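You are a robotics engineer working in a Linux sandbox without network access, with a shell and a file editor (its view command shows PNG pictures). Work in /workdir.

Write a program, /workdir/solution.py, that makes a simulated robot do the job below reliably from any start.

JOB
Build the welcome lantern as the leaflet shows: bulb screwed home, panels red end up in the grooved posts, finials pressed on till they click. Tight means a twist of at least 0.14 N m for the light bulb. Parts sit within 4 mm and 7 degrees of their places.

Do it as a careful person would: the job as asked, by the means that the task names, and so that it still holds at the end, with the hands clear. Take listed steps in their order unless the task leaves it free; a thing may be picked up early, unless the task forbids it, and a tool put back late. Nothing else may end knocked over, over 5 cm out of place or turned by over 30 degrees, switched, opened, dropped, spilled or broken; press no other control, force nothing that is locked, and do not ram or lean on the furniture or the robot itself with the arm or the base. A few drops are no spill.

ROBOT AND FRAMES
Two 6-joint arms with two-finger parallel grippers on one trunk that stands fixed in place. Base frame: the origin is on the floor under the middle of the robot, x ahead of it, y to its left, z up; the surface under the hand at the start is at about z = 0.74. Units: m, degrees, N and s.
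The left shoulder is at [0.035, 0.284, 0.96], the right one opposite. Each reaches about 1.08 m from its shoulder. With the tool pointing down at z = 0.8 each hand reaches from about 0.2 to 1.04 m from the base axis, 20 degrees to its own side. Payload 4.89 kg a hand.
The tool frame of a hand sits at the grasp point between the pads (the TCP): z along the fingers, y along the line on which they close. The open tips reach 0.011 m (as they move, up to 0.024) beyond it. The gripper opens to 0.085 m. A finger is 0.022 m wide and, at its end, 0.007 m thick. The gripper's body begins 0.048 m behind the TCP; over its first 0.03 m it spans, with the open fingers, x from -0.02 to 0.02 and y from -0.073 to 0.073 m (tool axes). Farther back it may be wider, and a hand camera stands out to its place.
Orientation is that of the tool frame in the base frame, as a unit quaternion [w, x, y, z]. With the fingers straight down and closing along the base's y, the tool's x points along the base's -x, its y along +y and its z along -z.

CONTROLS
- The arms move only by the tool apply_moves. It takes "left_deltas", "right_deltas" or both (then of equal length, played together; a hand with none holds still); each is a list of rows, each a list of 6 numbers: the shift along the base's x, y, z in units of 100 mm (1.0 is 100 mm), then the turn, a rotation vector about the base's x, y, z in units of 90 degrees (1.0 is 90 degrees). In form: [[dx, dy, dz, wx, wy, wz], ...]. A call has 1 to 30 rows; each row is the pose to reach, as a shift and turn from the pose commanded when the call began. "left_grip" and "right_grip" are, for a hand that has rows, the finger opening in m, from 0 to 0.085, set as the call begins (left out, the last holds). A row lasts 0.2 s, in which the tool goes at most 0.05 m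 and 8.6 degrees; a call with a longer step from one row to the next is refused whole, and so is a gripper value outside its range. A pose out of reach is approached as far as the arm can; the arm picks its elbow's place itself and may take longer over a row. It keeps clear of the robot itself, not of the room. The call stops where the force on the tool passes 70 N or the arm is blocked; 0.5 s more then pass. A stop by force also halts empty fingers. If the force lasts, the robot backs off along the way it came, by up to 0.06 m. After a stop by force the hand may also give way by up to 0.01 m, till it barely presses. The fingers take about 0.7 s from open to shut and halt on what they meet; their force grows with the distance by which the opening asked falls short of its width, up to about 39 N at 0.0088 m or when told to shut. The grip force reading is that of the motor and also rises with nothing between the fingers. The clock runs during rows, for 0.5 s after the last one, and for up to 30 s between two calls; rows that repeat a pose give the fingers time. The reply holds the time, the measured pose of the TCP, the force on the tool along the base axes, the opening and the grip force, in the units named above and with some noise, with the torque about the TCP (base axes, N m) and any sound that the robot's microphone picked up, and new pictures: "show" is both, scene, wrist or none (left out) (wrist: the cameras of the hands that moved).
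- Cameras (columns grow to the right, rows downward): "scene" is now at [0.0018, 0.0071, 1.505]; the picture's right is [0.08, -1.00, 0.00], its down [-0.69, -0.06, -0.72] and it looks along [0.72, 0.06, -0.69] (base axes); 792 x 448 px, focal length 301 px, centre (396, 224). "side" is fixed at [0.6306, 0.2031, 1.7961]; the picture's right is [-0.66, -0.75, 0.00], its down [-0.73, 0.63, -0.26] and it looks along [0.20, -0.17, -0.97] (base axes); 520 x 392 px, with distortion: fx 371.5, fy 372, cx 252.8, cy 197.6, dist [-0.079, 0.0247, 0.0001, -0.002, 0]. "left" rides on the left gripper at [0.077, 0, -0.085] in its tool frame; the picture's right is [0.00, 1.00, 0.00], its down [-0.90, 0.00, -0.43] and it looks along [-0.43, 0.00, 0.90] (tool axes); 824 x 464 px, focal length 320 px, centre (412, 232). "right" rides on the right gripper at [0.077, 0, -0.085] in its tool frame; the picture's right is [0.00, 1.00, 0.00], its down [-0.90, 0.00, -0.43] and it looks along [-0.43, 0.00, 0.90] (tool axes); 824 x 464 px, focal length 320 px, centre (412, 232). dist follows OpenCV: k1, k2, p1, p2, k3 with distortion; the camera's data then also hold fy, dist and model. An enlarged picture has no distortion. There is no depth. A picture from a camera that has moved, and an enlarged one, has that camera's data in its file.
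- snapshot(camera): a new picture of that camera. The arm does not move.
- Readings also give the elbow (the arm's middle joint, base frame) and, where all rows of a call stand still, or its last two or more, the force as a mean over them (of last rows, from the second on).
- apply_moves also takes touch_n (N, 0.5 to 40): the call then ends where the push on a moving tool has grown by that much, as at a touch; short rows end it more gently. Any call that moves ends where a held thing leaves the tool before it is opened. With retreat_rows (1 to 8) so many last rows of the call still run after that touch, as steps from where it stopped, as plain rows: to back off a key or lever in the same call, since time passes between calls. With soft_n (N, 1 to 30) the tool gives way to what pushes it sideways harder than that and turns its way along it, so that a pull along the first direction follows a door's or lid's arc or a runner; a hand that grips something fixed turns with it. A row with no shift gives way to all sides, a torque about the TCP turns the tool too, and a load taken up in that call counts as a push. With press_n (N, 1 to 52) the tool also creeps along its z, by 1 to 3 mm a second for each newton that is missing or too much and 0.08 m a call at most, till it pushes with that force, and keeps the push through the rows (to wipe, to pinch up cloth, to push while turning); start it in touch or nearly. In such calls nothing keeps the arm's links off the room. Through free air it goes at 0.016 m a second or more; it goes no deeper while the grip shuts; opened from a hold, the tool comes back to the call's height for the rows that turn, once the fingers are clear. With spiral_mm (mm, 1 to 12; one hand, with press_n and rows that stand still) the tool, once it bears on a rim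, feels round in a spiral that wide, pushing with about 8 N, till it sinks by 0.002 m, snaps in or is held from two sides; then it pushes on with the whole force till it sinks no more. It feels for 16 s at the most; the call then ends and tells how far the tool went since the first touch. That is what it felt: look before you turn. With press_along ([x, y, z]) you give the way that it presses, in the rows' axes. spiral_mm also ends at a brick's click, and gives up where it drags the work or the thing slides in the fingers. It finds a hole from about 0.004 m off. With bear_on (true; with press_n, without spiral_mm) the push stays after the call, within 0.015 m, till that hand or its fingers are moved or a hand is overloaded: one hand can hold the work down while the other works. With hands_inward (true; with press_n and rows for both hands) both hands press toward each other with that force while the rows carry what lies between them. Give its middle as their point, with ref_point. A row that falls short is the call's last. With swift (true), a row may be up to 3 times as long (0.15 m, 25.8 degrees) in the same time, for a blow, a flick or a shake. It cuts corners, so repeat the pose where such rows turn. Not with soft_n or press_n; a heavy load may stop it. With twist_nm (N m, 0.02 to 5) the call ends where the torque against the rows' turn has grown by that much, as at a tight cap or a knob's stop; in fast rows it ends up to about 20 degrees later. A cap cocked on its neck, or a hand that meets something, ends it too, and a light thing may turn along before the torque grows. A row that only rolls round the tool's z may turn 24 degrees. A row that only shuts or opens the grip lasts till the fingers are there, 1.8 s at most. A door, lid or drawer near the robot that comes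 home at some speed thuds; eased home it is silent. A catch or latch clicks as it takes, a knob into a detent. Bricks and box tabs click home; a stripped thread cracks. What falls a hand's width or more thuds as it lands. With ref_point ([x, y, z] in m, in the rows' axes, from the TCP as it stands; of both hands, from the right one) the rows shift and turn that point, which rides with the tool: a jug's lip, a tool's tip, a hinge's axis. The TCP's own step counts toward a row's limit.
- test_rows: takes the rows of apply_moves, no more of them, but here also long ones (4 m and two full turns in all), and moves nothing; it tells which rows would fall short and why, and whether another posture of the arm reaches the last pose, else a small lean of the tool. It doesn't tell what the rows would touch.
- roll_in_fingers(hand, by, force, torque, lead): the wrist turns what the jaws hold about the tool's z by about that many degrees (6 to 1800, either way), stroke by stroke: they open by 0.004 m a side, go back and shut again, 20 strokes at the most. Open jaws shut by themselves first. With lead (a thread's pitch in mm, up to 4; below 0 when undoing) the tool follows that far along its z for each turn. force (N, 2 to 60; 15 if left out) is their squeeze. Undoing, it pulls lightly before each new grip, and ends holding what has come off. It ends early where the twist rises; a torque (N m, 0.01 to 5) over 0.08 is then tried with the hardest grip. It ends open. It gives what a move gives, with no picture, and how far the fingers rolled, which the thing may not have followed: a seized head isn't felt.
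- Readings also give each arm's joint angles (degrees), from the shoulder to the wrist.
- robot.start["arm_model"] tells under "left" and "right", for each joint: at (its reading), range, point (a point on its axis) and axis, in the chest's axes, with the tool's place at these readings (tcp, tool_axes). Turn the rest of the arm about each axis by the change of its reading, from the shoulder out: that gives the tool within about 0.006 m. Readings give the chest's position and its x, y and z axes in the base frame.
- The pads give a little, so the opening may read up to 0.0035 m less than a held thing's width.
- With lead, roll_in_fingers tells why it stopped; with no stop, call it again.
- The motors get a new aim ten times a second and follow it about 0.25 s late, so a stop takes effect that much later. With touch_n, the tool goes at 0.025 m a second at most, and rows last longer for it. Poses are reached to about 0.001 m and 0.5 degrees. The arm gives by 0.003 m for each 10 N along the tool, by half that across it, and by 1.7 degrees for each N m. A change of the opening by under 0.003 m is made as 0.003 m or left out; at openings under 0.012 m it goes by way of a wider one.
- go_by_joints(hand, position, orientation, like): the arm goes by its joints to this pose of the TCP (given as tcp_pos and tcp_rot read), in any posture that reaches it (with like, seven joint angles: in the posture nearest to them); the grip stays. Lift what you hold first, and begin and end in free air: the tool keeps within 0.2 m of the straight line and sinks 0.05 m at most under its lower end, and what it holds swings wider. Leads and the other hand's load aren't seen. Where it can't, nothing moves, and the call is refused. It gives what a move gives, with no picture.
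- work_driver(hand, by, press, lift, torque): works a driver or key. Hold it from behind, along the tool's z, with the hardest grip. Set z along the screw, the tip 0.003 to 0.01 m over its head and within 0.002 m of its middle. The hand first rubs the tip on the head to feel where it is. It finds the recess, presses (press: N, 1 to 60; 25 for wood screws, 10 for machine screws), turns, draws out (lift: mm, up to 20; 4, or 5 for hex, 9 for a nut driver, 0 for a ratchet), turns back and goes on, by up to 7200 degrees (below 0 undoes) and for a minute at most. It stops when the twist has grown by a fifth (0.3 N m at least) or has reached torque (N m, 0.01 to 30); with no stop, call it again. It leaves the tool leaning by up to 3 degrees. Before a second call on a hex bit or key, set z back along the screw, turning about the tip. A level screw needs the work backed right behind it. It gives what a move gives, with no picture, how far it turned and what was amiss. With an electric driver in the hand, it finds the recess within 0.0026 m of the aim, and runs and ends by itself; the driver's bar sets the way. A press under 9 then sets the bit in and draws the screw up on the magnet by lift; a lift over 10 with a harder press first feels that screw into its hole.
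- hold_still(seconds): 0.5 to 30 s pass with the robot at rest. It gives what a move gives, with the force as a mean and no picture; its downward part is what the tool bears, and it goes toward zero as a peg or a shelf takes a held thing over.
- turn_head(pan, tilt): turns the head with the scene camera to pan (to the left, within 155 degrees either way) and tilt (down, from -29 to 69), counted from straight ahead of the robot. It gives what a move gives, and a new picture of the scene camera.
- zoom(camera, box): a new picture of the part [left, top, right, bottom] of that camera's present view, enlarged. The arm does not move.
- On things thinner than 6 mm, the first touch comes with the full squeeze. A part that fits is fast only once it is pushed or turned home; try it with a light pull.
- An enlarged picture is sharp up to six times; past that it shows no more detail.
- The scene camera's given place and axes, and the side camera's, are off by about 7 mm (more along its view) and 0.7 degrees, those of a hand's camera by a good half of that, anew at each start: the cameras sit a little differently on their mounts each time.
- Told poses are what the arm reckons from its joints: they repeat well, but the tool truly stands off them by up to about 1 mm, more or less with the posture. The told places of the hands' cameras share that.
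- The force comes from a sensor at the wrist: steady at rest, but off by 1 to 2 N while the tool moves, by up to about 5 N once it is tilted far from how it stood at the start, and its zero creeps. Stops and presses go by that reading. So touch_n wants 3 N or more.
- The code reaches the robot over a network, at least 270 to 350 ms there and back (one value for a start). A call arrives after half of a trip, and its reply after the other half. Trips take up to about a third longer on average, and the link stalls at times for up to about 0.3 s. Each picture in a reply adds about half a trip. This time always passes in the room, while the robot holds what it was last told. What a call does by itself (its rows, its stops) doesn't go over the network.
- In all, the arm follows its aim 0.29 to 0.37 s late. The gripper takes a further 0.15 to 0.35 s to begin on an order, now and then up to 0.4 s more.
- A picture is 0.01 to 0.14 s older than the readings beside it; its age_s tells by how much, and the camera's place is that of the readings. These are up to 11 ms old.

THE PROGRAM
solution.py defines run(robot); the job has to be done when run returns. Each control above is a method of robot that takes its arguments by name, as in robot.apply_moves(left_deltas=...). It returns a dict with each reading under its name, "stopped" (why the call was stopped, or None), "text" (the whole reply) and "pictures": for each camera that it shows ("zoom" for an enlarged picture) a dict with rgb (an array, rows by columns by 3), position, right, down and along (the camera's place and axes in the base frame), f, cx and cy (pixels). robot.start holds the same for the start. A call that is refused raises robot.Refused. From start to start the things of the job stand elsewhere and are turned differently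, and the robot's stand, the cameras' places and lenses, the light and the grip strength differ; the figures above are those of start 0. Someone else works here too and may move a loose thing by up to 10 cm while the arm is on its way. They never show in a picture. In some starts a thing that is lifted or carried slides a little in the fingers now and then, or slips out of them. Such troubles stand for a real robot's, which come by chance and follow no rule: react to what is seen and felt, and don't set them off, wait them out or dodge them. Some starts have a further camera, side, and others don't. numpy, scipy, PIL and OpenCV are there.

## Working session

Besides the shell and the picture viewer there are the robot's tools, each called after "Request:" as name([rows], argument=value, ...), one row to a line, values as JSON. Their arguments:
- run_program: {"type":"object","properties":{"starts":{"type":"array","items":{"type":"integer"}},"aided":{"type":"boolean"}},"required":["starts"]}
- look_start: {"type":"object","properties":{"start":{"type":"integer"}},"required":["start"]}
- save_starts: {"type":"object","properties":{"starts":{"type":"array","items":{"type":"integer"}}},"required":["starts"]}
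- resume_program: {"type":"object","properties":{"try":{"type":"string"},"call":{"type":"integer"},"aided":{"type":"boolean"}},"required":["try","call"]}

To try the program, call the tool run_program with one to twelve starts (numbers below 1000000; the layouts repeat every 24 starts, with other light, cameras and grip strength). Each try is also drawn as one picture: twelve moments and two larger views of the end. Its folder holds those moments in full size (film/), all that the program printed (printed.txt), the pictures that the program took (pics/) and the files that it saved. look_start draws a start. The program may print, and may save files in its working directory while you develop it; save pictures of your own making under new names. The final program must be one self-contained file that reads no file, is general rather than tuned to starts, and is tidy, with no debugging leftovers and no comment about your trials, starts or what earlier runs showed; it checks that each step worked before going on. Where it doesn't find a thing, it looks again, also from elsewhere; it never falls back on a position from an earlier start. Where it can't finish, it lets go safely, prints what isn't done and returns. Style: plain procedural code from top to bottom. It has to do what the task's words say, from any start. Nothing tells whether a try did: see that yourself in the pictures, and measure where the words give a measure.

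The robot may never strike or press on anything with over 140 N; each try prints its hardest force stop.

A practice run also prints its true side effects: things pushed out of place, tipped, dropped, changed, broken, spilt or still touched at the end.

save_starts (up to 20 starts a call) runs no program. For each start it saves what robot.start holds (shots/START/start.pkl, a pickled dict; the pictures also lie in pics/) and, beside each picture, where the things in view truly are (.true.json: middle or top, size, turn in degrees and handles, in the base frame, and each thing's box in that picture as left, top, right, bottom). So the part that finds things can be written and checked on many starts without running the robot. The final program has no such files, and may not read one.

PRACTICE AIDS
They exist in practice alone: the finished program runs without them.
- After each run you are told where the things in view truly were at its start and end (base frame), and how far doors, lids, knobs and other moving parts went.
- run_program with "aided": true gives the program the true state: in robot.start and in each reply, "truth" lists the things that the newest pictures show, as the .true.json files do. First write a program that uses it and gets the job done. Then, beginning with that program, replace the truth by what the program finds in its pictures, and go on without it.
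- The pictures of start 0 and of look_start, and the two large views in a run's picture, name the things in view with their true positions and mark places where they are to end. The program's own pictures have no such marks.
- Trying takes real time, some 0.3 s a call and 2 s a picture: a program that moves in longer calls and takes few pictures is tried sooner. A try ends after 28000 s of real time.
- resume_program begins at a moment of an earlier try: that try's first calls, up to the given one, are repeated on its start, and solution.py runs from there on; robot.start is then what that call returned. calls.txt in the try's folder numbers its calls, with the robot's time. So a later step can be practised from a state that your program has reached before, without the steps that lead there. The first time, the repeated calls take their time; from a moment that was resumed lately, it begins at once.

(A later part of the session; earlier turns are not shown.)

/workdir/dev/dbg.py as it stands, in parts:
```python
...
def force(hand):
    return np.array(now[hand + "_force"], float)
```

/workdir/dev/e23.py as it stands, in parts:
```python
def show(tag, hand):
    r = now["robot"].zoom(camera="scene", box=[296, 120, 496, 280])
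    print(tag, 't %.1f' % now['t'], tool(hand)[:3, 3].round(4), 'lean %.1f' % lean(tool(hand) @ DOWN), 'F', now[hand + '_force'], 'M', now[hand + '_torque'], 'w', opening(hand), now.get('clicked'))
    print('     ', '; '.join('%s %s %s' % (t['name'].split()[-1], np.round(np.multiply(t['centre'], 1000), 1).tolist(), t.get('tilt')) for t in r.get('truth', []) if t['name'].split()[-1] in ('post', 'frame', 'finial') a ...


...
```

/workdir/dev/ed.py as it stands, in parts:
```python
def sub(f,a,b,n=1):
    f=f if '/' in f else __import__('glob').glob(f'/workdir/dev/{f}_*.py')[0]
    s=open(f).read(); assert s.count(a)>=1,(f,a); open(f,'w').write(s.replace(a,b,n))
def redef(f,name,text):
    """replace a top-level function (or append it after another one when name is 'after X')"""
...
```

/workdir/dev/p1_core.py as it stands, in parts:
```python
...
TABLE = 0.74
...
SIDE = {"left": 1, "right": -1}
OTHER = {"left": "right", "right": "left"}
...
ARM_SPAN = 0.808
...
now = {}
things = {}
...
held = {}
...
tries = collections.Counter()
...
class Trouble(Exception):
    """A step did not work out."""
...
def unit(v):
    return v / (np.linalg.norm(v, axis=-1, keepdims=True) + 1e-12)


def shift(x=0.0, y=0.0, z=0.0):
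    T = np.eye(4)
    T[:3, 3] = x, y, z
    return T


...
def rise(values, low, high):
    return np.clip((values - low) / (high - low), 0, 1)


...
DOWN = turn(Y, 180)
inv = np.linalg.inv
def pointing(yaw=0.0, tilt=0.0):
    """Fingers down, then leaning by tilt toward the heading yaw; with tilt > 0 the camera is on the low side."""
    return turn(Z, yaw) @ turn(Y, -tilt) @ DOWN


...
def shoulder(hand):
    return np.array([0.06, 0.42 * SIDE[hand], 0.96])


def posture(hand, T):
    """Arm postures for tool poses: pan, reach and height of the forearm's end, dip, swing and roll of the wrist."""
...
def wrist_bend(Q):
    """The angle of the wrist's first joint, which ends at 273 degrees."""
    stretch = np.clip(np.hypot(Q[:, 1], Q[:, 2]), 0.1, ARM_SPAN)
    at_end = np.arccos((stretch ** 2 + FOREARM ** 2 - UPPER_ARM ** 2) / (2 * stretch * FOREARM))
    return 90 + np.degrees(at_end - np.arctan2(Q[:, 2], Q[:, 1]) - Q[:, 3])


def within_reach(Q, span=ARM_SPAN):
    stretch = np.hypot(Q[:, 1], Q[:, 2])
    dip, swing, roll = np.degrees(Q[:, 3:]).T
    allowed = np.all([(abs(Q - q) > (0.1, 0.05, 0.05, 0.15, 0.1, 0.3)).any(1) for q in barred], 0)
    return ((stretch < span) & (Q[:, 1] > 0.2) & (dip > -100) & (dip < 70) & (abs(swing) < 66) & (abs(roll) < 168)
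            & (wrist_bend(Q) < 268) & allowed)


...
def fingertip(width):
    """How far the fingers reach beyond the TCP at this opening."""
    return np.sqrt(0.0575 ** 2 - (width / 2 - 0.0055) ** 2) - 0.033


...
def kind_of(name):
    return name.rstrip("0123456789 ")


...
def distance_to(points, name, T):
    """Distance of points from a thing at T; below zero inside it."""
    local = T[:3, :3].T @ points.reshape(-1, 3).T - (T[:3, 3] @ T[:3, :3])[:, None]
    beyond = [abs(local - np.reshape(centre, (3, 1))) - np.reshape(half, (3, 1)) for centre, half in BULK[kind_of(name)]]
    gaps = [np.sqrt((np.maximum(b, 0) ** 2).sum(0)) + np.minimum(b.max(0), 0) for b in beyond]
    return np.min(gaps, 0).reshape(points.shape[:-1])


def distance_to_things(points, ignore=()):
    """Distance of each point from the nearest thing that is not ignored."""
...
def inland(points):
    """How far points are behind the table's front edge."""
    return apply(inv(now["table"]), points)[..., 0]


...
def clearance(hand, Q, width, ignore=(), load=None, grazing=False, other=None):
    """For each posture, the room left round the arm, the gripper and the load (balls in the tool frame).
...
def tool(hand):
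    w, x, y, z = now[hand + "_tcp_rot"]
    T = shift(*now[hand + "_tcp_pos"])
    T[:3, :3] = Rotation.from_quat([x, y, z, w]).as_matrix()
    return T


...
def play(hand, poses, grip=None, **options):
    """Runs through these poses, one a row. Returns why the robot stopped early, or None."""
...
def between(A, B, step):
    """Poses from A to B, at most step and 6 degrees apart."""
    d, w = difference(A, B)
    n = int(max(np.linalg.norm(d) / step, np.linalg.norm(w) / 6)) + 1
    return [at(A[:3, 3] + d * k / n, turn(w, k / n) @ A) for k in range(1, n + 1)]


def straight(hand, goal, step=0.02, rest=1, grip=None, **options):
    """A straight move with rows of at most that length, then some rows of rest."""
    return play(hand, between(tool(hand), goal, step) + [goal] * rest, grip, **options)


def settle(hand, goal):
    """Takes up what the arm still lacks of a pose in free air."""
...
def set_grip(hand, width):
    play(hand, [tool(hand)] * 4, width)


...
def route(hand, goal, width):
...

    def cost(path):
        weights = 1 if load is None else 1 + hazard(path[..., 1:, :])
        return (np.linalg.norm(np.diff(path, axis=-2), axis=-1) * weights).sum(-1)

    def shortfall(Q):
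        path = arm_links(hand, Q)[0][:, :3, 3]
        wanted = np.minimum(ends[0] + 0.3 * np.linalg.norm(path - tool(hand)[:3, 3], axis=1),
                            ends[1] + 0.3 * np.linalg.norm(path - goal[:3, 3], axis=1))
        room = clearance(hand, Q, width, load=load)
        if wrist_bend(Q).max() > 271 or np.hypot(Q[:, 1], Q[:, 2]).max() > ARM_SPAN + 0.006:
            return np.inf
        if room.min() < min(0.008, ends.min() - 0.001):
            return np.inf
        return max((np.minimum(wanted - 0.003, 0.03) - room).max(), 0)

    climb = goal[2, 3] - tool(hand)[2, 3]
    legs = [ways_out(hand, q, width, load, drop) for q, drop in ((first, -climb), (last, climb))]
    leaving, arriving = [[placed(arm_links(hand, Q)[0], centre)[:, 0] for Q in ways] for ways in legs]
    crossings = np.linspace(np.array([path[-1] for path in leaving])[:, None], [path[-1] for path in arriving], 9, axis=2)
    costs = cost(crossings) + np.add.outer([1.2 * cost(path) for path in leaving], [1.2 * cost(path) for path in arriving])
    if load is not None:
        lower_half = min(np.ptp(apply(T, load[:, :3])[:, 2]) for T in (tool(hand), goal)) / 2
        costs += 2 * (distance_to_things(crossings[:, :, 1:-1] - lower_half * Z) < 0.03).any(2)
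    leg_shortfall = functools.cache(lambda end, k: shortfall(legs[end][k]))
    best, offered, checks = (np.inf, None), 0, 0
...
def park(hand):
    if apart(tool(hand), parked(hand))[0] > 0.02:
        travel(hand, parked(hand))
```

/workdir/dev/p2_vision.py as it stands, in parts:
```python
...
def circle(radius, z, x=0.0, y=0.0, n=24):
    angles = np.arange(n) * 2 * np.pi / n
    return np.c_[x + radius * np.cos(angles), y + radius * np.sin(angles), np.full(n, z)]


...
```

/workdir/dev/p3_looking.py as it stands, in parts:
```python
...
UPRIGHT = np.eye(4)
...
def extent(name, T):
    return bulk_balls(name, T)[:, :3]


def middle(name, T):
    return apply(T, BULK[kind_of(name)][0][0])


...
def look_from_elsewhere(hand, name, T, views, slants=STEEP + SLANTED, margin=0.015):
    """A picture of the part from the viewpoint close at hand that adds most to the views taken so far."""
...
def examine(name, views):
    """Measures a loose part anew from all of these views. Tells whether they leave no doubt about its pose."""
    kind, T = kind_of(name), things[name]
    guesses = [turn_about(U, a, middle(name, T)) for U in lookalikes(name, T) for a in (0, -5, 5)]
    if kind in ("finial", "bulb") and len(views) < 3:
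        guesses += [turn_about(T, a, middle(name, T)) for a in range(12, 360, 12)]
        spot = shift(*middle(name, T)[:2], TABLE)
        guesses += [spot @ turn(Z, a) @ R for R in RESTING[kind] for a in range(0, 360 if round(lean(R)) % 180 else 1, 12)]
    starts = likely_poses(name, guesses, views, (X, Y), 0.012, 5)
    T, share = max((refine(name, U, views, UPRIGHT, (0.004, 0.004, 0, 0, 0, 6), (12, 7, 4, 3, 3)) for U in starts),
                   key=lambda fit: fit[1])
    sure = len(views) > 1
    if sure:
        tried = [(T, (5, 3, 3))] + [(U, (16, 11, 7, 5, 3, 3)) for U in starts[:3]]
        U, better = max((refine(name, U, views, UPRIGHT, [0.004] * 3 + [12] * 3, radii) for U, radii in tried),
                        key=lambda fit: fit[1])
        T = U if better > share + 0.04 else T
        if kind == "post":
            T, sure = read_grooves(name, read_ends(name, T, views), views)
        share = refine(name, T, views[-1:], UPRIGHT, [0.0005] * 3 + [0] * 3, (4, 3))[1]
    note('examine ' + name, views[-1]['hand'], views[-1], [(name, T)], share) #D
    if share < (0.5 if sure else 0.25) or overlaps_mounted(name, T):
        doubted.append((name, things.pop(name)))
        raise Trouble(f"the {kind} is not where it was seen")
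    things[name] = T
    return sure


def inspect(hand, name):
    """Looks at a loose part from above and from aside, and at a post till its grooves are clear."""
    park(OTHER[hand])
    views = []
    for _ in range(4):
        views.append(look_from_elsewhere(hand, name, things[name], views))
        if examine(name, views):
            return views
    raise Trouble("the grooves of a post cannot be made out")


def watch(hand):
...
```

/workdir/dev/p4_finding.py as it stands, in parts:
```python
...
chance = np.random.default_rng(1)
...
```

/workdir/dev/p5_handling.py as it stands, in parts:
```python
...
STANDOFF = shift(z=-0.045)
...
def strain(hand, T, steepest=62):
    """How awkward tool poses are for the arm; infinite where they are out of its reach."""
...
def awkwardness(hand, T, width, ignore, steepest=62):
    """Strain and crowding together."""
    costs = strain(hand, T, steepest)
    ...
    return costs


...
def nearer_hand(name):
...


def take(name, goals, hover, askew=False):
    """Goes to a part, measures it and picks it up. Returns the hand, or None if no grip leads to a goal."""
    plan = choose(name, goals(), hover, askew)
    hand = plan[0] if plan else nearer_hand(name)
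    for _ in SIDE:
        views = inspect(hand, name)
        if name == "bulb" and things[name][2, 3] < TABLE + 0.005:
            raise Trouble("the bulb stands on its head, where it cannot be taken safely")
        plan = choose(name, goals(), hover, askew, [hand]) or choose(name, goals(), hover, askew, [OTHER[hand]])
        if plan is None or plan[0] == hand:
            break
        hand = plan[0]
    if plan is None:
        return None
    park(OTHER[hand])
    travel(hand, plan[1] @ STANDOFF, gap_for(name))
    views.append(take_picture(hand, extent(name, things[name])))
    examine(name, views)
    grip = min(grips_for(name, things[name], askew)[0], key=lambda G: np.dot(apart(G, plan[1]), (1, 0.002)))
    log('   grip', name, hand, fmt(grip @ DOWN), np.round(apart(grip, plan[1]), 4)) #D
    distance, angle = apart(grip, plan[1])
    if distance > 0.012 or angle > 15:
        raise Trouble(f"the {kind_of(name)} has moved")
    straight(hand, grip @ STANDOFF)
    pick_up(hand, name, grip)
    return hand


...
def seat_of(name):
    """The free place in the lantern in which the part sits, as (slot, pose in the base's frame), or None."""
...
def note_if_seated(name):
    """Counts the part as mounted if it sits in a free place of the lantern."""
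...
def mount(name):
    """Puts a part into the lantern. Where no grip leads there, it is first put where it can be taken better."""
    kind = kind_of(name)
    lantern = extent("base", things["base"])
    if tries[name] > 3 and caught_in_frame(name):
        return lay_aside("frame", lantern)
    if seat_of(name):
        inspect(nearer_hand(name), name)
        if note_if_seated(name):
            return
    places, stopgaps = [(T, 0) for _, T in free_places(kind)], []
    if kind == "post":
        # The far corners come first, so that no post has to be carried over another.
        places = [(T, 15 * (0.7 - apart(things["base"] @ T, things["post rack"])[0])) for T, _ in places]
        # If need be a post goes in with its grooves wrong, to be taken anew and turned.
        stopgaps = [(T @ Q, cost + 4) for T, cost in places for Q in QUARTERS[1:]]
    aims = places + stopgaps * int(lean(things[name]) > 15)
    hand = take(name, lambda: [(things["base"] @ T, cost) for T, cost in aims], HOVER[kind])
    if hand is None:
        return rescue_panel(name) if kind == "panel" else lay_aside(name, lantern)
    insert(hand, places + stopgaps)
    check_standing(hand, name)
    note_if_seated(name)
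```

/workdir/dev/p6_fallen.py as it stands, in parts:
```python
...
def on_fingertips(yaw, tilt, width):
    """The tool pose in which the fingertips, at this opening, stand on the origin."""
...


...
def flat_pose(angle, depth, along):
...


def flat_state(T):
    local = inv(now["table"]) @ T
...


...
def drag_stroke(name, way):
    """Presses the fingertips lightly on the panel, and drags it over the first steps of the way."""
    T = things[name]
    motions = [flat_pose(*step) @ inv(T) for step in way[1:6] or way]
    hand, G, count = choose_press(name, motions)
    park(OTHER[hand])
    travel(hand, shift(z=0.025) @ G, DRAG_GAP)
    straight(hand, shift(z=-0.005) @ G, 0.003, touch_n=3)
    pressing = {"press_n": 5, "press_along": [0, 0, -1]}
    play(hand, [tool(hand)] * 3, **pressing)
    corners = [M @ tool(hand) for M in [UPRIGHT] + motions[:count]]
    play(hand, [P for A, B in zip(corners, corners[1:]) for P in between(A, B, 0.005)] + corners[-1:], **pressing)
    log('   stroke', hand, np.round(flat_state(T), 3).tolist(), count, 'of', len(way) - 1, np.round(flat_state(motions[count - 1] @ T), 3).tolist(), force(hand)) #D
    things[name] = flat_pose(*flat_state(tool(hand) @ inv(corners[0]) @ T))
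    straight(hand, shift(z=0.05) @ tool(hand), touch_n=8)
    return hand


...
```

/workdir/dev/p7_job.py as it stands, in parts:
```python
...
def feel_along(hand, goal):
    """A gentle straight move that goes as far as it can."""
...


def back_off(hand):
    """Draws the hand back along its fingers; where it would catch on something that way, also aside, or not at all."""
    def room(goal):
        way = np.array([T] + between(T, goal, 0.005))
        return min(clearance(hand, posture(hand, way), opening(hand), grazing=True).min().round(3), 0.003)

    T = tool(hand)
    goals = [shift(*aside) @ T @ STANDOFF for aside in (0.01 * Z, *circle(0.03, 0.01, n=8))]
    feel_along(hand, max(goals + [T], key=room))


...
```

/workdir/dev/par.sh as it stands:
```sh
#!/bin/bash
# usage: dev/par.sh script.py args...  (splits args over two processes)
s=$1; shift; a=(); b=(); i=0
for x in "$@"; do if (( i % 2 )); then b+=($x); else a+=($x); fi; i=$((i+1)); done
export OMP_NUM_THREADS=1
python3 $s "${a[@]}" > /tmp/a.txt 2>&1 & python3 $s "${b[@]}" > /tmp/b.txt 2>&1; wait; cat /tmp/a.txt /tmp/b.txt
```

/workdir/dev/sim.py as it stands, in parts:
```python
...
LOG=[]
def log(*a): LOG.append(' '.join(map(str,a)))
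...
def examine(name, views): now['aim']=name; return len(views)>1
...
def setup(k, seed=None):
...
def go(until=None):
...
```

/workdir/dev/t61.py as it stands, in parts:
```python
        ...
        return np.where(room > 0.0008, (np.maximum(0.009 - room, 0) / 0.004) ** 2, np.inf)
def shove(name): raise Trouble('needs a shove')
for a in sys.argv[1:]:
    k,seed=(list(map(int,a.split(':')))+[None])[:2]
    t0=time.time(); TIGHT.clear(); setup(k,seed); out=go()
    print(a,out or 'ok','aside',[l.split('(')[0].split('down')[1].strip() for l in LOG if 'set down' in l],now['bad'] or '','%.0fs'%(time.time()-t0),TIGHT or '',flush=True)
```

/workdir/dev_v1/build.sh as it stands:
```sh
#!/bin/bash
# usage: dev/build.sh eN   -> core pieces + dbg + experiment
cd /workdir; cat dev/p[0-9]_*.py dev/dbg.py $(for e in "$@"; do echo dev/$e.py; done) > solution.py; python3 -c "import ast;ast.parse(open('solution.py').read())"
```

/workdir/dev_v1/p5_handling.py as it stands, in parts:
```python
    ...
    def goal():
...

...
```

```bash
cd /workdir && cat dev/off.py | head -60; cat dev/build.sh; (timeout 3000 dev/par.sh dev/t61.py 0 1 2 3 4 5 6 7 8 9 10 11 > /tmp/audit.txt 2>&1 &) ; sleep 1; ls runs/063_start245/film; tail -5 runs/063_start245/calls.txt
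```

```text
import sys, json, glob, os; sys.path.insert(0,'/workdir')
from tools import montage
for _f in sorted(glob.glob('/workdir/dev/p[0-9]_*.py'))+['/workdir/dev/dbg.py']:
    exec(compile(open(_f).read(), _f, 'exec'))
def settool(hand, T, width=.085):
    q = Rotation.from_matrix(T[:3,:3]).as_quat(); now[hand+'_tcp_pos']=T[:3,3]; now[hand+'_tcp_rot']=[q[3],*q[:3]]; now[hand+'_width']=width
now['table']=shift(0.45,0,TABLE)
for _h in SIDE: settool(_h, parked(_h))
def fake(hand, p, width=0.085):
    axes = np.array([p["right"], p["down"], p["along"]], float).T
    C = shift(*p['position']); C[:3,:3]=Rotation.from_matrix(axes).as_matrix()
    T = C @ inv(HAND_CAMERA); q = Rotation.from_matrix(T[:3,:3]).as_quat()
    now[hand+'_tcp_pos']=T[:3,3]; now[hand+'_tcp_rot']=[q[3],*q[:3]]; now[hand+'_width']=width
    return view_of(hand, p)
def loadpng(hand, f, width=0.085):
    p=json.load(open(f[:-4]+'.json')); p['rgb']=cv2.imread(f)[...,::-1].copy(); return fake(hand,p,width)
def loadpkl(hand, f, width=0.085):
    p=pickle.load(open(f,'rb'))
    if p['rgb'].ndim<3: p['rgb']=cv2.imdecode(p['rgb'],1)
    v=fake(hand,p,p.get('opening',width)); v['truth']=p.get('truth'); return v
def loadview(f):
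    v=pickle.load(open(f,'rb')); rgb=cv2.imdecode(v['jpg'],1).astype(np.float32)
    v['rgb']=rgb; v['tone']=np.sqrt(cv2.GaussianBlur(rgb,(0,0),0.8)); return v

def log(*a): print(*a)
def survey_data(s, run='017'):
    vs=[loadview(f) for f in sorted(glob.glob(f'/workdir/runs/{run}_start{s}/v*survey.pkl'))][:6]
    seen=[]
    for t in sum((v['truth'] for v in vs), []):
        if not any(q['name']==t['name'] and np.linalg.norm(np.subtract(q['centre'],t['centre']))<.01 for q in seen): seen.append(t)
    return vs, seen
def plan_picture(extra=(), out='/tmp/plan.png'):
    im=np.full((520,1000,3),255,np.uint8); px=lambda P:(np.c_[500-P[:,1]*800,520-(P[:,0]-.5)*800]).astype(np.int32)
    cv2.polylines(im,[px(apply(now['table'],[(0,-1,0),(0,1,0)]))],False,(0,0,0),1)
    for n,T in list(things.items())+list(extra):
        for m,h in BULK[kind_of(n)]:
            P=apply(T,lattice(*[(a-b,a+b) for a,b in zip(m,h)])); cv2.polylines(im,[cv2.convexHull(px(P))],True,(200,0,0) if n in things and T is things[n] else (0,0,255),1)
    cv2.imwrite(out,im); return im
#!/bin/bash
# usage: dev/build.sh [eN ...]  -> pieces + dbg + experiments;  dev/build.sh final -> pieces without the lines marked #D
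cd /workdir
if [ "$1" = final ]; then cat dev/p[0-9]_*.py | grep -v '#D$' > solution.py
else cat dev/p[0-9]_*.py dev/dbg.py $(for e in "$@"; do echo dev/$e.py; done) > solution.py; fi
python3 -c "import ast;ast.parse(open('solution.py').read())"
00_0s.png
01_41s.png
02_104s.png
03_186s.png
04_269s.png
05_377s.png
06_658s.png
07_904s.png
08_1132s.png
09_1354s.png
10_1680s.png
11_1903s.png
574 1890.8 s apply_moves
575 1891.1 s snapshot
576 1897.0 s apply_moves
577 1897.3 s snapshot
578 1902.5 s apply_moves
```

View /workdir/runs/063_start245/film.png

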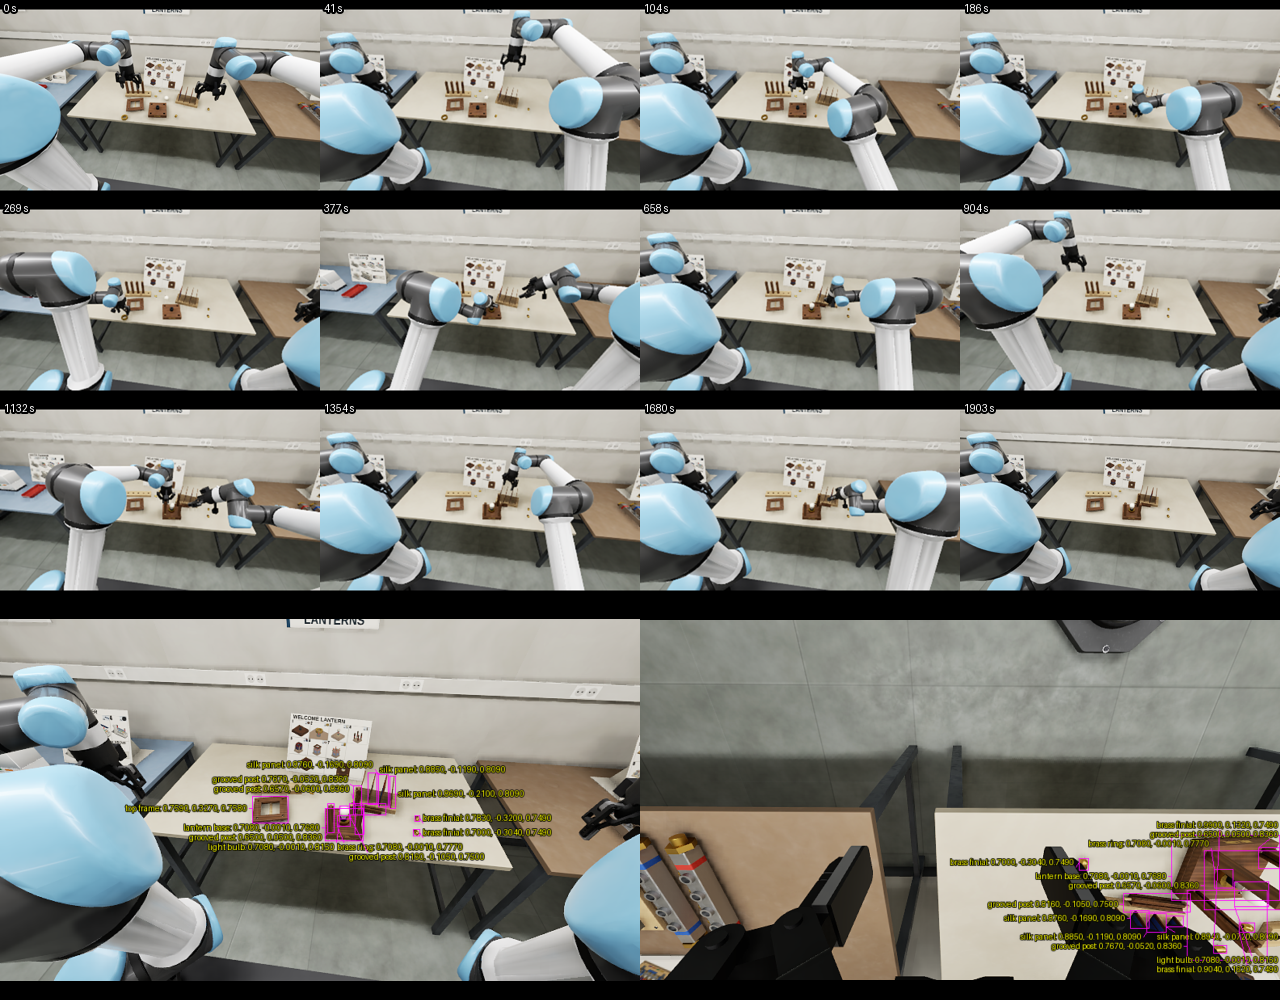

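```bash
cd /workdir && cat dev/ed.py; cat dev/dbg.py | head -90; cat dev/t25.py; cat /tmp/a.txt /tmp/b.txt
```

```text
def sub(f,a,b,n=1):
    f=f if '/' in f else __import__('glob').glob(f'/workdir/dev/{f}_*.py')[0]
    s=open(f).read(); assert s.count(a)>=1,(f,a); open(f,'w').write(s.replace(a,b,n))
def redef(f,name,text):
    """replace a top-level function (or append it after another one when name is 'after X')"""
    import re
    f=__import__('glob').glob(f'/workdir/dev/{f}_*.py')[0]; s=open(f).read()
    after=name.startswith('after '); name=name.split()[-1]
    m=re.search(r'^def '+name+r'\(.*?(?=\n\n\n|\Z)',s,re.S|re.M); assert m,name
    new=(m.group(0).rstrip('\n')+'\n\n\n' if after else '')+text.strip('\n')
    rest=s[m.end():]
    if not text.strip(): rest=rest[3:]
    open(f,'w').write(s[:m.start()]+new+(rest or '\n'))


# ---- development only
import pickle, time
def log(*a):
    with open('log.txt', 'a') as f: print(*a, file=f)
def rep(h, tag=''):
    log(tag, 't', now['t'], 'pos', now[h + '_tcp_pos'], 'F', now[h + '_force'], 'T', now[h + '_torque'], 'w', now[h + '_width'], 'gf', now[h + '_grip_force'], [l for l in now['text'].split('\n') if not l.startswith(('left_', 'right_', 't:', 'chest', 'head', 'left joints', 'right joints'))])
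def truth(name):
    return [(t['centre'], t['yaw'], t['tilt']) for t in now.get('truth', []) if name in t['name']]
def begin(robot):
    now['robot'] = robot; now.update(robot.start)
def keep(name, reply):
    for k, p in reply['pictures'].items():
        q = dict(p); q['rgb'] = cv2.imencode('.png', p['rgb'])[1]
        pickle.dump(dict(q, truth=reply.get('truth')), open(f'{name}_{k}.pkl', 'wb'))
def overlay(view, items):
    im = np.clip(view['rgb'][..., ::-1], 0, 255).astype(np.uint8).copy()
    for name, T in items:
        pts, _ = outline(view, name, T)
        for u in project(view, apply(T, pts)):
            cv2.circle(im, tuple(int(a) for a in np.round((u - 0.5) * 16)), 18, (0, 255, 0), -1, cv2.LINE_AA, 4)
    return im
def fmt(T):
    return '(%.3f %.3f %.3f) yaw %.0f lean %.0f>%.0f' % (*T[:3, 3], heading(T[:3, 0]), lean(T), heading(T[:3, 2]))
def keepview(view, tag):
    now['nv'] = now.get('nv', 0) + 1
    v = {k: x for k, x in view.items() if k not in ('tone', 'rgb') and isinstance(k, str)}
    v['jpg'] = cv2.imencode('.png', view['rgb'].astype(np.uint8))[1]; v['truth'] = now.get('truth'); v['held'] = dict(held)
    pickle.dump(v, open('v%03d_%s.pkl' % (now['nv'], tag.replace(' ', '')), 'wb'))
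def show(view, items, tag):
    keepview(view, tag)
    cv2.imwrite('o%03d_%s.jpg' % (now['nv'], tag.replace(' ', '')), overlay(view, items))
def scene(P, k=6):
    c = now['scam']; d = np.array(P) - c['position']; z = d @ c['along']
    u, v = 396 + c['f'] * (d @ c['right']) / z, 224 + c['f'] * (d @ c['down']) / z
    call('zoom', camera='scene', box=[float(a) for a in (u - 396 / k, v - 224 / k, u + 396 / k, v + 224 / k)])
K0 = {'left': [0, -.0013, .003, -.0033, -.0019, -.0039], 'right': [-.0002, -.00302, -.00622, .00132, .00065, .00348]}
def cal0():
    for h, k in K0.items(): mount_error[h] = nudge(np.r_[k[:3], -np.degrees(k[3:])])
def nearest_truth(name, T, views=None):
    c = [t for t in (sum((v.get('truth') or [] for v in views), []) if views else now.get('truth') or []) if t['name'].endswith(kind_of(name))]
    if not c: return ''
    m = apply(T, {'post': (0, 0, -.064), 'bulb': (0, 0, -.0145), 'base': (0, 0, -.002)}.get(kind_of(name), BULK[kind_of(name)][0][0]))
    t = min(c, key=lambda t: np.linalg.norm(np.array(t['centre']) - m))
    return 'err %s yaw %s tilt %s' % (((m - t['centre']) * 1000).round().astype(int), int(t['yaw']), t['tilt'])
def note(tag, hand, view, items, share):
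    view = dict(view, around=dict(view['around'], **dict(items)))
    show(view, items, tag)
    log('%3d t%4.0f' % (now['nv'], now['t']), tag, hand, fmt(items[0][1]) if items else '', 'share %.2f' % share, nearest_truth(*items[0]) if items else '')
RESUME = None
def save_state(tag):
    pickle.dump(dict(things=things, mounted=mounted, held=held, mount_error=mount_error, done=done, t=now['t'],
                     now={k: now[k] for k in ('table', 'table top', 'turn', 'taken from', 'held width', 't grip', 'base was') if k in now}), open(f'state_{tag}.pkl', 'wb'))
def load_state(robot, path):
    begin(robot); s = pickle.load(open(path, 'rb'))
    for k in ('things', 'mounted', 'held', 'mount_error'): globals()[k].update(s[k])
    now.update(s['now']); done.update(s['done']); place_base(things['base'])
_call, _come_clear = call, come_clear
def call(control, **a):
    reply = _call(control, **a); now['ncall'] = now.get('ncall', 0) + 1; return reply
def come_clear():
    _come_clear(); call('hold_still', seconds=0.5); save_state(now['ncall']); log('STATE', now['ncall'], now['t'])
def true_pose(kind):
    return [(np.round(t['centre'], 4).tolist(), t['yaw'], t['tilt']) for t in now.get('truth', []) if t['name'].endswith(kind)]
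def force(hand):
    return np.array(now[hand + "_force"], float)
# planning only: what would be done from a saved state; args run:state:name
__name__='x'; exec(open('/workdir/dev/sim.py').read())
for a in sys.argv[1:]:
    run,k,name=a.split(':'); v=loadview(glob.glob(f'runs/{run}/v{int(k):03d}_*.pkl')[0])
    s=pickle.load(open(sorted(glob.glob(f'runs/{run}/state_*.pkl'))[-1],'rb'))
    things.clear(); mounted.clear(); things.update(v['around']); mounted.update(s['mounted']); now.update(s['now']); place_base(things['base']); LOG.clear()
    for h in SIDE: settool(h,parked(h))
    t0=time.time(); print(fmt(things[name]))
    try: shove(name)
    except Trouble as e: print(e)
    print(LOG[-1:], '%.1fs'%(time.time()-t0))
0 ok aside ['base', 'bulb', 'finial 2']  23s 
2 ok aside ['finial 4', 'base', 'finial 1']  21s 
1 ok aside ['ring', 'bulb', 'base', 'finial 4']  25s 
3 ['finial 2 (0.659 -0.387 0.748) yaw -28 lean 84>-28: no free way for the right hand', 'finial 2 (0.659 -0.387 0.748) yaw -28 lean 84>-28: no free way for the right hand'] aside ['ring', 'base', 'bulb'] 6 15s 
5 ok aside ['finial 3', 'base']  18s 
```

```bash
cd /workdir && sleep 75; cat /tmp/audit.txt; cat > /tmp/d3.py <<'E'
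__name__='x'; exec(open('/workdir/dev/sim.py').read())
_travel=travel
def travel(hand,goal,grip=None):
    log('travel',hand,fmt(tool(hand)@DOWN),'->',fmt(goal@DOWN), held.get(hand,[''])[0], [f.name for f in __import__('traceback').extract_stack()][-3:-1])
    _travel(hand,goal,grip)
setup(3); print(go())
print('\n'.join(LOG[-40:]))
E
python3 /tmp/d3.py | cut -c1-220
```

```text
0 ok aside ['base', 'bulb', 'finial 2']  23s 
2 ok aside ['finial 4', 'base', 'finial 1']  21s 
4 ok aside ['finial 1', 'base', 'finial 4']  22s 
6 ['finial 4 (0.701 -0.402 0.748) yaw 20 lean 84>20: no free way for the right hand', 'finial 4 (0.701 -0.402 0.748) yaw 20 lean 84>20: no free way for the right hand'] aside ['ring', 'finial 1', 'finial 3', 'base', 'bulb'] 5 25s 
8 ok aside ['finial 1', 'bulb', 'base']  21s 
10 ['finial 2 (0.695 -0.221 0.748) yaw -39 lean 84>-39: no free way for the right hand', 'finial 2 (0.695 -0.221 0.748) yaw -39 lean 84>-39: no free way for the right hand'] aside ['finial 1', 'base'] 5 15s 
1 ok aside ['ring', 'bulb', 'base', 'finial 4']  25s 
3 ['finial 2 (0.659 -0.387 0.748) yaw -28 lean 84>-28: no free way for the right hand', 'finial 2 (0.659 -0.387 0.748) yaw -28 lean 84>-28: no free way for the right hand'] aside ['ring', 'base', 'bulb'] 6 15s 
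5 ok aside ['finial 3', 'base']  18s 
7 ['finial 3 (0.741 -0.353 0.748) yaw -4 lean 84>-4: no free way for the right hand', 'finial 3 (0.741 -0.353 0.748) yaw -4 lean 84>-4: no free way for the right hand'] aside ['bulb', 'base', 'finial 2'] 6 18s 
9 ok aside ['finial 4', 'base', 'finial 2']  22s 
11 ok aside ['finial 1', 'finial 2', 'base']  22s 
[]
===== finial 2 fast
travel left (0.800 0.154 1.072) yaw -110 lean 44>70 -> (0.420 0.580 1.100) yaw 0 lean 0>180  ['tool_over', 'park']
travel right (0.724 -0.075 0.978) yaw 20 lean 24>-160 -> (0.754 -0.064 0.987) yaw 15 lean 0>-165  ['go', 'press_finial']
   pressed finial 2 first touch 0.0 push 20 now 0.0 True
===== finial 3
travel right (0.754 -0.064 0.987) yaw 15 lean 0>-165 -> (0.963 -0.171 0.863) yaw -130 lean 13>-130  ['inspect', 'look_from_elsewhere']
travel right (0.963 -0.171 0.863) yaw -130 lean 13>-130 -> (0.971 -0.125 0.872) yaw -10 lean 25>170  ['inspect', 'look_from_elsewhere']
travel right (0.971 -0.125 0.872) yaw -10 lean 25>170 -> (0.972 -0.132 0.811) yaw 6 lean 23>-174  ['mount', 'take']
   grip finial 3 right (0.989 -0.130 0.770) yaw 6 lean 23>-174 [0. 0.]
   closed on finial 3 0.0185 0 [0. 0. 0.] off [-0. -0. -0.]
travel right (0.989 -0.130 0.785) yaw 6 lean 22>-174 -> (0.677 0.048 0.952) yaw -55 lean 61>-55 finial 3 ['insert', 'bring_over']
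travel left (0.420 0.580 1.100) yaw -0 lean 0>172 -> (0.517 0.131 1.072) yaw -30 lean 44>150  ['insert', 'watch']
   lowered finial 3 left 0.0 [0. 0. 0.] side [0. 0. 0.]
===== finial 3 fast
travel left (0.517 0.131 1.072) yaw -30 lean 44>150 -> (0.420 0.580 1.100) yaw 0 lean 0>180  ['tool_over', 'park']
travel right (0.699 0.016 0.953) yaw -55 lean 61>-55 -> (0.666 0.064 0.987) yaw 30 lean 0>-150  ['go', 'press_finial']
   pressed finial 3 first touch 0.0 push 20 now 0.0 True
===== finial 4
travel right (0.666 0.064 0.987) yaw 30 lean 0>-150 -> (0.885 -0.170 0.864) yaw -70 lean 13>-70  ['inspect', 'look_from_elsewhere']
travel right (0.885 -0.170 0.864) yaw -70 lean 13>-70 -> (0.832 -0.162 0.864) yaw 50 lean 38>-130  ['inspect', 'look_from_elsewhere']
travel right (0.832 -0.162 0.864) yaw 50 lean 38>-130 -> (0.885 -0.170 0.864) yaw -70 lean 13>-70  ['inspect', 'look_from_elsewhere']
travel right (0.885 -0.170 0.864) yaw -70 lean 13>-70 -> (0.832 -0.162 0.864) yaw 50 lean 38>-130  ['inspect', 'look_from_elsewhere']
travel right (0.832 -0.162 0.864) yaw 50 lean 38>-130 -> (0.866 -0.123 0.813) yaw -105 lean 8>-105  ['lay_aside', 'take']
   grip finial 4 right (0.867 -0.117 0.769) yaw -105 lean 8>-105 [0. 0.]
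   closed on finial 4 0.0185 0 [0. 0. 0.] off [0. 0. 0.]
travel right (0.867 -0.117 0.784) yaw -105 lean 7>-105 -> (0.698 -0.300 0.784) yaw 11 lean 8>11 finial 4 ['lay_aside', 'set_down']
   set down finial 4 (0.712 -0.298 0.748) yaw -169 lean 84>-169 left 0.0
===== finial 4
travel right (0.704 -0.299 0.813) yaw 11 lean 7>11 -> (0.753 -0.291 0.863) yaw 10 lean 13>10  ['inspect', 'look_from_elsewhere']
travel right (0.753 -0.291 0.863) yaw 10 lean 13>10 -> (0.681 -0.249 0.863) yaw -70 lean 38>110  ['inspect', 'look_from_elsewhere']
travel right (0.681 -0.249 0.863) yaw -70 lean 38>110 -> (0.656 -0.308 0.800) yaw 11 lean 45>-169  ['mount', 'take']
   grip finial 4 right (0.687 -0.302 0.768) yaw 11 lean 45>-169 [0. 0.]
   closed on finial 4 0.0185 0 [0. 0. 0.] off [-0. -0.  0.]
travel right (0.687 -0.302 0.783) yaw 11 lean 45>-169 -> (0.780 0.028 0.956) yaw -70 lean 39>-70 finial 4 ['insert', 'bring_over']
travel left (0.420 0.580 1.100) yaw -0 lean 0>-170 -> (0.643 0.140 1.109) yaw -50 lean 32>130  ['insert', 'watch']
   lowered finial 4 left 0.0 [0. 0. 0.] side [0. 0. 0.]
===== finial 4 fast
travel right (0.789 0.002 0.970) yaw -70 lean 39>-70 -> (0.420 -0.580 1.100) yaw 0 lean 0>180  ['tool_over', 'park']
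travel left (0.643 0.140 1.109) yaw -50 lean 32>130 -> (0.774 0.044 0.987) yaw -15 lean 0>165  ['go', 'press_finial']
   pressed finial 4 first touch 0.0 push 20 now 0.0 True
```

```bash
cd /workdir && cat > /tmp/d3.py <<'E'
import sys; K=int(sys.argv[1]); sys.argv=sys.argv[:1]
exec(open('/workdir/dev/t61.py').read())
_travel=travel
def travel(hand,goal,grip=None):
    log('travel',hand,fmt(tool(hand)@DOWN),'->',fmt(goal@DOWN), held.get(hand,[''])[0], [f.name for f in __import__('traceback').extract_stack()][-3:-1])
    _travel(hand,goal,grip)
setup(K); print(go())
i=[k for k,l in enumerate(LOG) if 'UNREACH' in l][0]
print('\n'.join(LOG[i-8:i+16]))
E
python3 /tmp/d3.py 3 | cut -c1-220
```

```text
['finial 2 (0.659 -0.387 0.748) yaw -28 lean 84>-28: no free way for the right hand', 'finial 2 (0.659 -0.387 0.748) yaw -28 lean 84>-28: no free way for the right hand']
travel right (0.646 -0.044 0.986) yaw 20 lean 0>-160 -> (0.420 -0.580 1.100) yaw 0 lean 0>180  ['tool_over', 'park']
travel left (0.507 0.077 1.072) yaw -30 lean 44>150 -> (0.646 -0.044 0.987) yaw -30 lean 0>150  ['go', 'press_finial']
   pressed finial 1 first touch 0.0 push 20 now 0.0 True
===== finial 2
travel left (0.646 -0.044 0.987) yaw -30 lean 0>150 -> (0.420 0.580 1.100) yaw 0 lean 0>180  ['inspect', 'park']
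travel right (0.420 -0.580 1.100) yaw 0 lean 0>-180 -> (0.722 -0.402 0.865) yaw -10 lean 13>-10  ['inspect', 'look_from_elsewhere']
travel right (0.722 -0.402 0.865) yaw -10 lean 13>-10 -> (0.669 -0.338 0.864) yaw -90 lean 38>90  ['inspect', 'look_from_elsewhere']
travel right (0.669 -0.338 0.864) yaw -90 lean 38>90 -> (0.718 -0.418 0.787) yaw -28 lean 60>-28  ['mount', 'take']
UNREACH right (0.752 -0.436 0.820) yaw -28 lean 60>-28
travel right (0.752 -0.436 0.820) yaw -28 lean 60>-28 -> (0.420 -0.580 1.100) yaw 0 lean 0>180  ['come_clear', 'park']
UNREACH right (0.787 -0.455 0.852) yaw -28 lean 60>-28
STATE 0 252
===== finial 2
travel right (0.787 -0.455 0.852) yaw -28 lean 60>-28 -> (0.716 -0.420 0.865) yaw -30 lean 13>-30  ['inspect', 'look_from_elsewhere']
UNREACH right (0.821 -0.473 0.885) yaw -28 lean 60>-28
travel right (0.821 -0.473 0.885) yaw -28 lean 60>-28 -> (0.420 -0.580 1.100) yaw 0 lean 0>180  ['come_clear', 'park']
UNREACH right (0.856 -0.491 0.917) yaw -28 lean 60>-28
STATE 0 255
===== finial 2
travel right (0.856 -0.491 0.917) yaw -28 lean 60>-28 -> (0.716 -0.420 0.865) yaw -30 lean 13>-30  ['inspect', 'look_from_elsewhere']
UNREACH right (0.890 -0.509 0.950) yaw -28 lean 60>-28
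travel right (0.890 -0.509 0.950) yaw -28 lean 60>-28 -> (0.420 -0.580 1.100) yaw 0 lean 0>180  ['come_clear', 'park']
UNREACH right (0.925 -0.527 0.982) yaw -28 lean 60>-28
STATE 0 258
```

```bash
cd /workdir && python3 - <<'E'
exec(open('/workdir/dev/ed.py').read())
sub('p1','''        room = clearance(hand, Q, width, load=load)
        if wrist_bend(Q).max() > 271 or np.hypot(Q[:, 1], Q[:, 2]).max() > ARM_SPAN + 0.006:
            return np.inf
        if room.min() < min(0.008, ends.min() - 0.001):
            return np.inf
''','''        room = clearance(hand, Q, width, load=load)
        if (extremes(Q) > limits).any() or room.min() < min(0.008, ends.min() - 0.001):
            return np.inf
''')
sub('p1','''    def cost(path):
        weights''','''    def extremes(Q):
        return np.array([wrist_bend(Q).max(), np.hypot(Q[:, 1], Q[:, 2]).max()])

    def cost(path):
        weights''')
sub('p1','''    climb = goal[2, 3] - tool(hand)[2, 3]
''','''    limits = np.maximum(extremes(np.array([first, last])) + 1e-6, (271, ARM_SPAN + 0.006))
    climb = goal[2, 3] - tool(hand)[2, 3]
''')
sub('p7','''    feel_along(hand, max(goals + [T], key=room))''','''    feel_along(hand, max([goal for goal in goals if within_reach(posture(hand, goal))[0]] + [T], key=room))''')
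E
grep -n "def back_off" -A12 dev/p7_job.py
```

```text
184:def back_off(hand):
185-    """Draws the hand back along its fingers; where it would catch on something that way, also aside, or not at all."""
186-    def room(goal):
187-        way = np.array([T] + between(T, goal, 0.005))
188-        return min(clearance(hand, posture(hand, way), opening(hand), grazing=True).min().round(3), 0.003)
189-
190-    T = tool(hand)
191-    goals = [shift(*aside) @ T @ STANDOFF for aside in (0.01 * Z, *circle(0.03, 0.01, n=8))]
192-    feel_along(hand, max([goal for goal in goals if within_reach(posture(hand, goal))[0]] + [T], key=room))
193-
194-
195-def come_clear():
196-    """Puts back what a hand holds, or else lowers it onto what is under it, and draws both hands away."""
```

```bash
cd /workdir && python3 - <<'E'
exec(open('/workdir/dev/ed.py').read())
redef('p6','strokes','''
def strokes(name):
    """Ways to slide a part toward the open, as (cost, first and last place of the fingertips, whether they press on it)."""
    T = things[name]
    skin, centre = extent(name, T), middle(name, T) * [1, 1, 0]
    shadow = skin * [1, 1, 0] + (TABLE + 0.003) * Z
    tips = np.vstack([circle(0.009, z, n=8) for z in (0, 0.02, 0.04)])
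    # The light spacer goes along with what lies on it, so such a part is pushed only a little.
    on_spacer = distance_to(extent("spacer", things["spacer"]), name, T).min() < 0.003
    # A post veers off when it is pushed, so one that lies on the table is rather dragged by its upper side.
    to_drag = kind_of(name) == "post" and skin[:, 2].max() < TABLE + 0.024
    backs, lengths = np.arange(0, 0.11, 0.002), np.arange(0.02, 0.045 if on_spacer else 0.19, 0.01)
    sunk = min(distance_to_things(skin, [name]).min(), 0) - 0.002
    for direction, aside in itertools.product(circle(1, 0), (0, -0.006, 0.006)):
        moves = lengths[:, None, None] * direction
        ends = centre + moves[:, 0]
        free = np.logical_and.accumulate(distance_to_things(skin + moves, [name]).min(1) > sunk)
        reach = np.min([np.linalg.norm((ends - shoulder(hand))[:, :2], axis=1) for hand in SIDE], 0)
        hemmed = rise(-distance_to_things(shadow + moves, [name]), -0.05, 0)
        costs = (10 * abs(lengths - 0.04) + 2 * hemmed.max(1) + 4 * hemmed.mean(1) + 2 * (hemmed.max(1) > 0.94)
                 + 30 * np.maximum(reach - 0.8, 0) + 20 * rise(-inland(ends), -0.09, -0.02)
                 + 200 * abs(aside) + 0.3 * tries["shove " + name] * chance.random())
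        if to_drag and free.any():
            k, spot = np.where(free, costs, np.inf).argmin(), centre + 6 * aside * T[:3, 2] + (TABLE + 0.02) * Z
            yield costs[k] - 3, spot, spot + moves[k, 0], True
        for height in np.arange(TABLE + 0.0015, skin[:, 2].max() - 0.0015, 0.002):
            trail = centre + aside * np.cross(Z, direction) + height * Z - backs[:, None] * direction
            met = distance_to(trail[:, None] + np.arange(0.0015, 0.02, 0.002)[:, None] * Z, name, T).min(1) < 0.0003
            if not met.any():
                continue
            way = trail[met][-1] + np.r_[-0.02, -0.01, 0, lengths - 0.008][:, None] * direction
            clear = np.logical_and.accumulate(distance_to_things(way[:, None] + tips, [name]).min(1) > 0.001)[3:]
            if (free & clear).any():
                k = np.where(free & clear, costs, np.inf).argmin()
                yield costs[k], way[0], way[k + 3], False
            if (clear >= free).all():
                break
''')
E
grep -n "^def circle" -A6 dev/p2_vision.py; grep -n "chance" dev/p*.py
```

```text
5:def circle(radius, z, x=0.0, y=0.0, n=24):
6-    angles = np.arange(n) * 2 * np.pi / n
7-    return np.c_[x + radius * np.cos(angles), y + radius * np.sin(angles), np.full(n, z)]
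8-
9-
10-def oblong(a, b, z, x=0.0, y=0.0):
11-    return np.array([(x + a, y + b, z), (x - a, y + b, z), (x - a, y - b, z), (x + a, y - b, z)])
dev/p4_finding.py:51:chance = np.random.default_rng(1)
dev/p4_finding.py:160:        steps = chance.normal(size=(len(poses), 6)) * spread * 0.82 ** k
dev/p4_finding.py:217:            poses[:, :3, :3] = Rotation.random(900, chance).as_matrix() if rest is None else (
dev/p4_finding.py:218:                Rotation.from_euler("z", chance.uniform(0, 2 * np.pi, (900, 1))).as_matrix() @ rest[:3, :3])
dev/p4_finding.py:219:            poses = at(spot - placed(poses, marks)[np.arange(900), chance.integers(len(marks), size=900)], poses)
dev/p4_finding.py:359:            spot = np.array([x, y * side, z]) + again * chance.uniform((-0.05, -0.06, -0.03), (0, 0.06, 0))
dev/p6_fallen.py:30:                 + 200 * abs(aside) + 0.3 * tries["shove " + name] * chance.random())
```

```bash
cd /workdir && python3 - <<'E'
exec(open('/workdir/dev/ed.py').read())
redef('p6','after on_fingertips','''
def drag(hand, G, motions):
    """Presses the fingertips lightly on a part, at the tool pose G, and draws them through these motions."""
    straight(hand, shift(z=-0.005) @ G, 0.003, touch_n=3)
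    pressing = {"press_n": 5, "press_along": [0, 0, -1]}
    play(hand, [tool(hand)] * 3, **pressing)
    corners = [M @ tool(hand) for M in [UPRIGHT] + motions]
    play(hand, [P for A, B in zip(corners, corners[1:]) for P in between(A, B, 0.005)] + corners[-1:], **pressing)
    return tool(hand) @ inv(corners[0])
''')
redef('p6','shove','''
def shove(name):
    """Slides a part with the shut fingertips off what it leans on, out of a corner, or nearer."""
    slants = list(itertools.product(range(0, 360, 15), range(-60, 61, 15)))
    to_push = np.array([on_fingertips(yaw, tilt, 0) for yaw, tilt in slants])
    to_drag = np.array([pointing(yaw, tilt) @ shift(-0.011 * np.sign(tilt), 0, -fingertip(0)) for yaw, tilt in slants])
    best = (np.inf, None)
    for (cost, first, last, dragged), hand in itertools.product(sorted(strokes(name), key=lambda stroke: stroke[0]), SIDE):
        turns = to_drag if dragged else to_push
        poses = shift(*first) @ turns
        costs = cost + awkwardness(hand, poses, 0, [name] * dragged) / 4 + strain(hand, poses @ STANDOFF) / 20
        for point in np.linspace(first, last, 7)[1:]:
            left = costs < best[0]
            costs[left] += awkwardness(hand, shift(*point) @ turns[left], 0, [name]) / 24
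        if costs.min() < best[0]:
            best = (costs.min(), (hand, poses[costs.argmin()], last - first, dragged))
    if best[1] is None:
        raise Trouble(f"the {kind_of(name)} is out of reach")
    hand, G, motion, dragged = best[1]
    tries["shove " + name] += 1
    park(OTHER[hand])
    travel(hand, G @ STANDOFF, 0)
    set_grip(hand, 0)
    del things[name]
    if dragged:
        straight(hand, shift(z=0.005) @ G, 0.004, touch_n=4)
        drag(hand, G, [shift(*motion)])
    else:
        if straight(hand, G, 0.004, touch_n=4):
            G = shift(z=0.001) @ tool(hand)
        settle(hand, G)
        straight(hand, shift(*motion) @ G, 0.005, touch_n=7)
    log('   shove', name, hand, dragged, fmt(G @ DOWN), motion.round(3), 'went', (tool(hand) - G)[:3, 3].round(3), now['stopped'], force(hand)) #D
    straight(hand, shift(*-0.004 * unit(motion)) @ tool(hand) @ STANDOFF, 0.008, touch_n=10)
''')
sub('p6','''    straight(hand, shift(z=-0.005) @ G, 0.003, touch_n=3)
    pressing = {"press_n": 5, "press_along": [0, 0, -1]}
    play(hand, [tool(hand)] * 3, **pressing)
    corners = [M @ tool(hand) for M in [UPRIGHT] + motions[:count]]
    play(hand, [P for A, B in zip(corners, corners[1:]) for P in between(A, B, 0.005)] + corners[-1:], **pressing)
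    log(''','''    things[name] = flat_pose(*flat_state(drag(hand, G, motions[:count]) @ T))
    log(''')
sub('p6','''    things[name] = flat_pose(*flat_state(tool(hand) @ inv(corners[0]) @ T))
''','')
# grooves
sub('p3','''    if share < (0.5 if sure else 0.25) or''','''    if share < (0.5 if sure else 0.2 + 0.05 * len(views)) or''')
redef('p3','inspect','''
def inspect(hand, name):
    """Looks at a loose part from above and aside, at a post till its grooves show. Returns the views, and if they suffice."""
    park(OTHER[hand])
    views = []
    for _ in range(4):
        views.append(look_from_elsewhere(hand, name, things[name], views))
        if examine(name, views):
            return views, True
    return views, False
''')
sub('p5','''        views = inspect(hand, name)
''','''        views, sure = inspect(hand, name)
        if not sure and not askew:
            return None
''')
sub('p5','''    if seat_of(name):
        inspect(nearer_hand(name), name)
        if note_if_seated(name):
            return
''','''    if seat_of(name) and inspect(nearer_hand(name), name)[1] and note_if_seated(name):
        return
''')
E
grep -n "inspect(" dev/p*.py dev/e*.py dev/sim.py | cut -c1-150; grep -n "def take(" -A8 dev/p5_handling.py; cat dev/lint.py | head -30
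```

```text
dev/p3_looking.py:203:def inspect(hand, name):
dev/p5_handling.py:175:        views, sure = inspect(hand, name)
dev/p5_handling.py:383:    if seat_of(name) and inspect(nearer_hand(name), name)[1] and note_if_seated(name):
dev/e13.py:13:    inspect(hand, name)
dev/e13.py:30:            inspect(hand, name)
dev/e13.py:32:            log('lost', true_pose('panel')); look_again(); inspect(hand, name)
170:def take(name, goals, hover, askew=False):
171-    """Goes to a part, measures it and picks it up. Returns the hand, or None if no grip leads to a goal."""
172-    plan = choose(name, goals(), hover, askew)
173-    hand = plan[0] if plan else nearer_hand(name)
174-    for _ in SIDE:
175-        views, sure = inspect(hand, name)
176-        if not sure and not askew:
177-            return None
178-        if name == "bulb" and things[name][2, 3] < TABLE + 0.005:
import ast,builtins,re
src=open('/workdir/solution.py').read(); tree=ast.parse(src)
loads={n.id for n in ast.walk(tree) if isinstance(n,ast.Name) and isinstance(n.ctx,ast.Load)}
top=set()
for n in tree.body:
    if isinstance(n,(ast.FunctionDef,ast.ClassDef)): top.add(n.name)
    elif isinstance(n,(ast.Import,ast.ImportFrom)): top|={(a.asname or a.name) for a in n.names}
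    elif isinstance(n,ast.Assign): top|={m.id for t in n.targets for m in ast.walk(t) if isinstance(m,ast.Name)}
print('unused top',sorted(top-loads))
for f in tree.body:
    if isinstance(f,ast.FunctionDef):
        st={n.id for n in ast.walk(f) if isinstance(n,ast.Name) and isinstance(n.ctx,ast.Store)}|{n.arg for n in ast.walk(f) if isinstance(n,ast.arg)}|{n.name for n in ast.walk(f) if isinstance(n,(ast.FunctionDef,ast.ExceptHandler)) and n is not f and n.name}
        ld={n.id for n in ast.walk(f) if isinstance(n,ast.Name) and not isinstance(n.ctx,ast.Store)}
        if st-ld-{'_'}: print('unused in',f.name,st-ld-{'_'})
        if ld-st-top-set(dir(builtins)): print('UNDEFINED in',f.name,ld-st-top-set(dir(builtins)))
import collections
print(collections.Counter(re.findall(r'''now(?:\[|\.get\()["']([a-z ]+)["']''',src)))
print('long',[(i+1,len(l)) for i,l in enumerate(src.split('\n')) if len(l)>125]); print('nodoc',[f.name for f in tree.body if isinstance(f,ast.FunctionDef) and not ast.get_docstring(f) and f.end_lineno-f.lineno>5])
```

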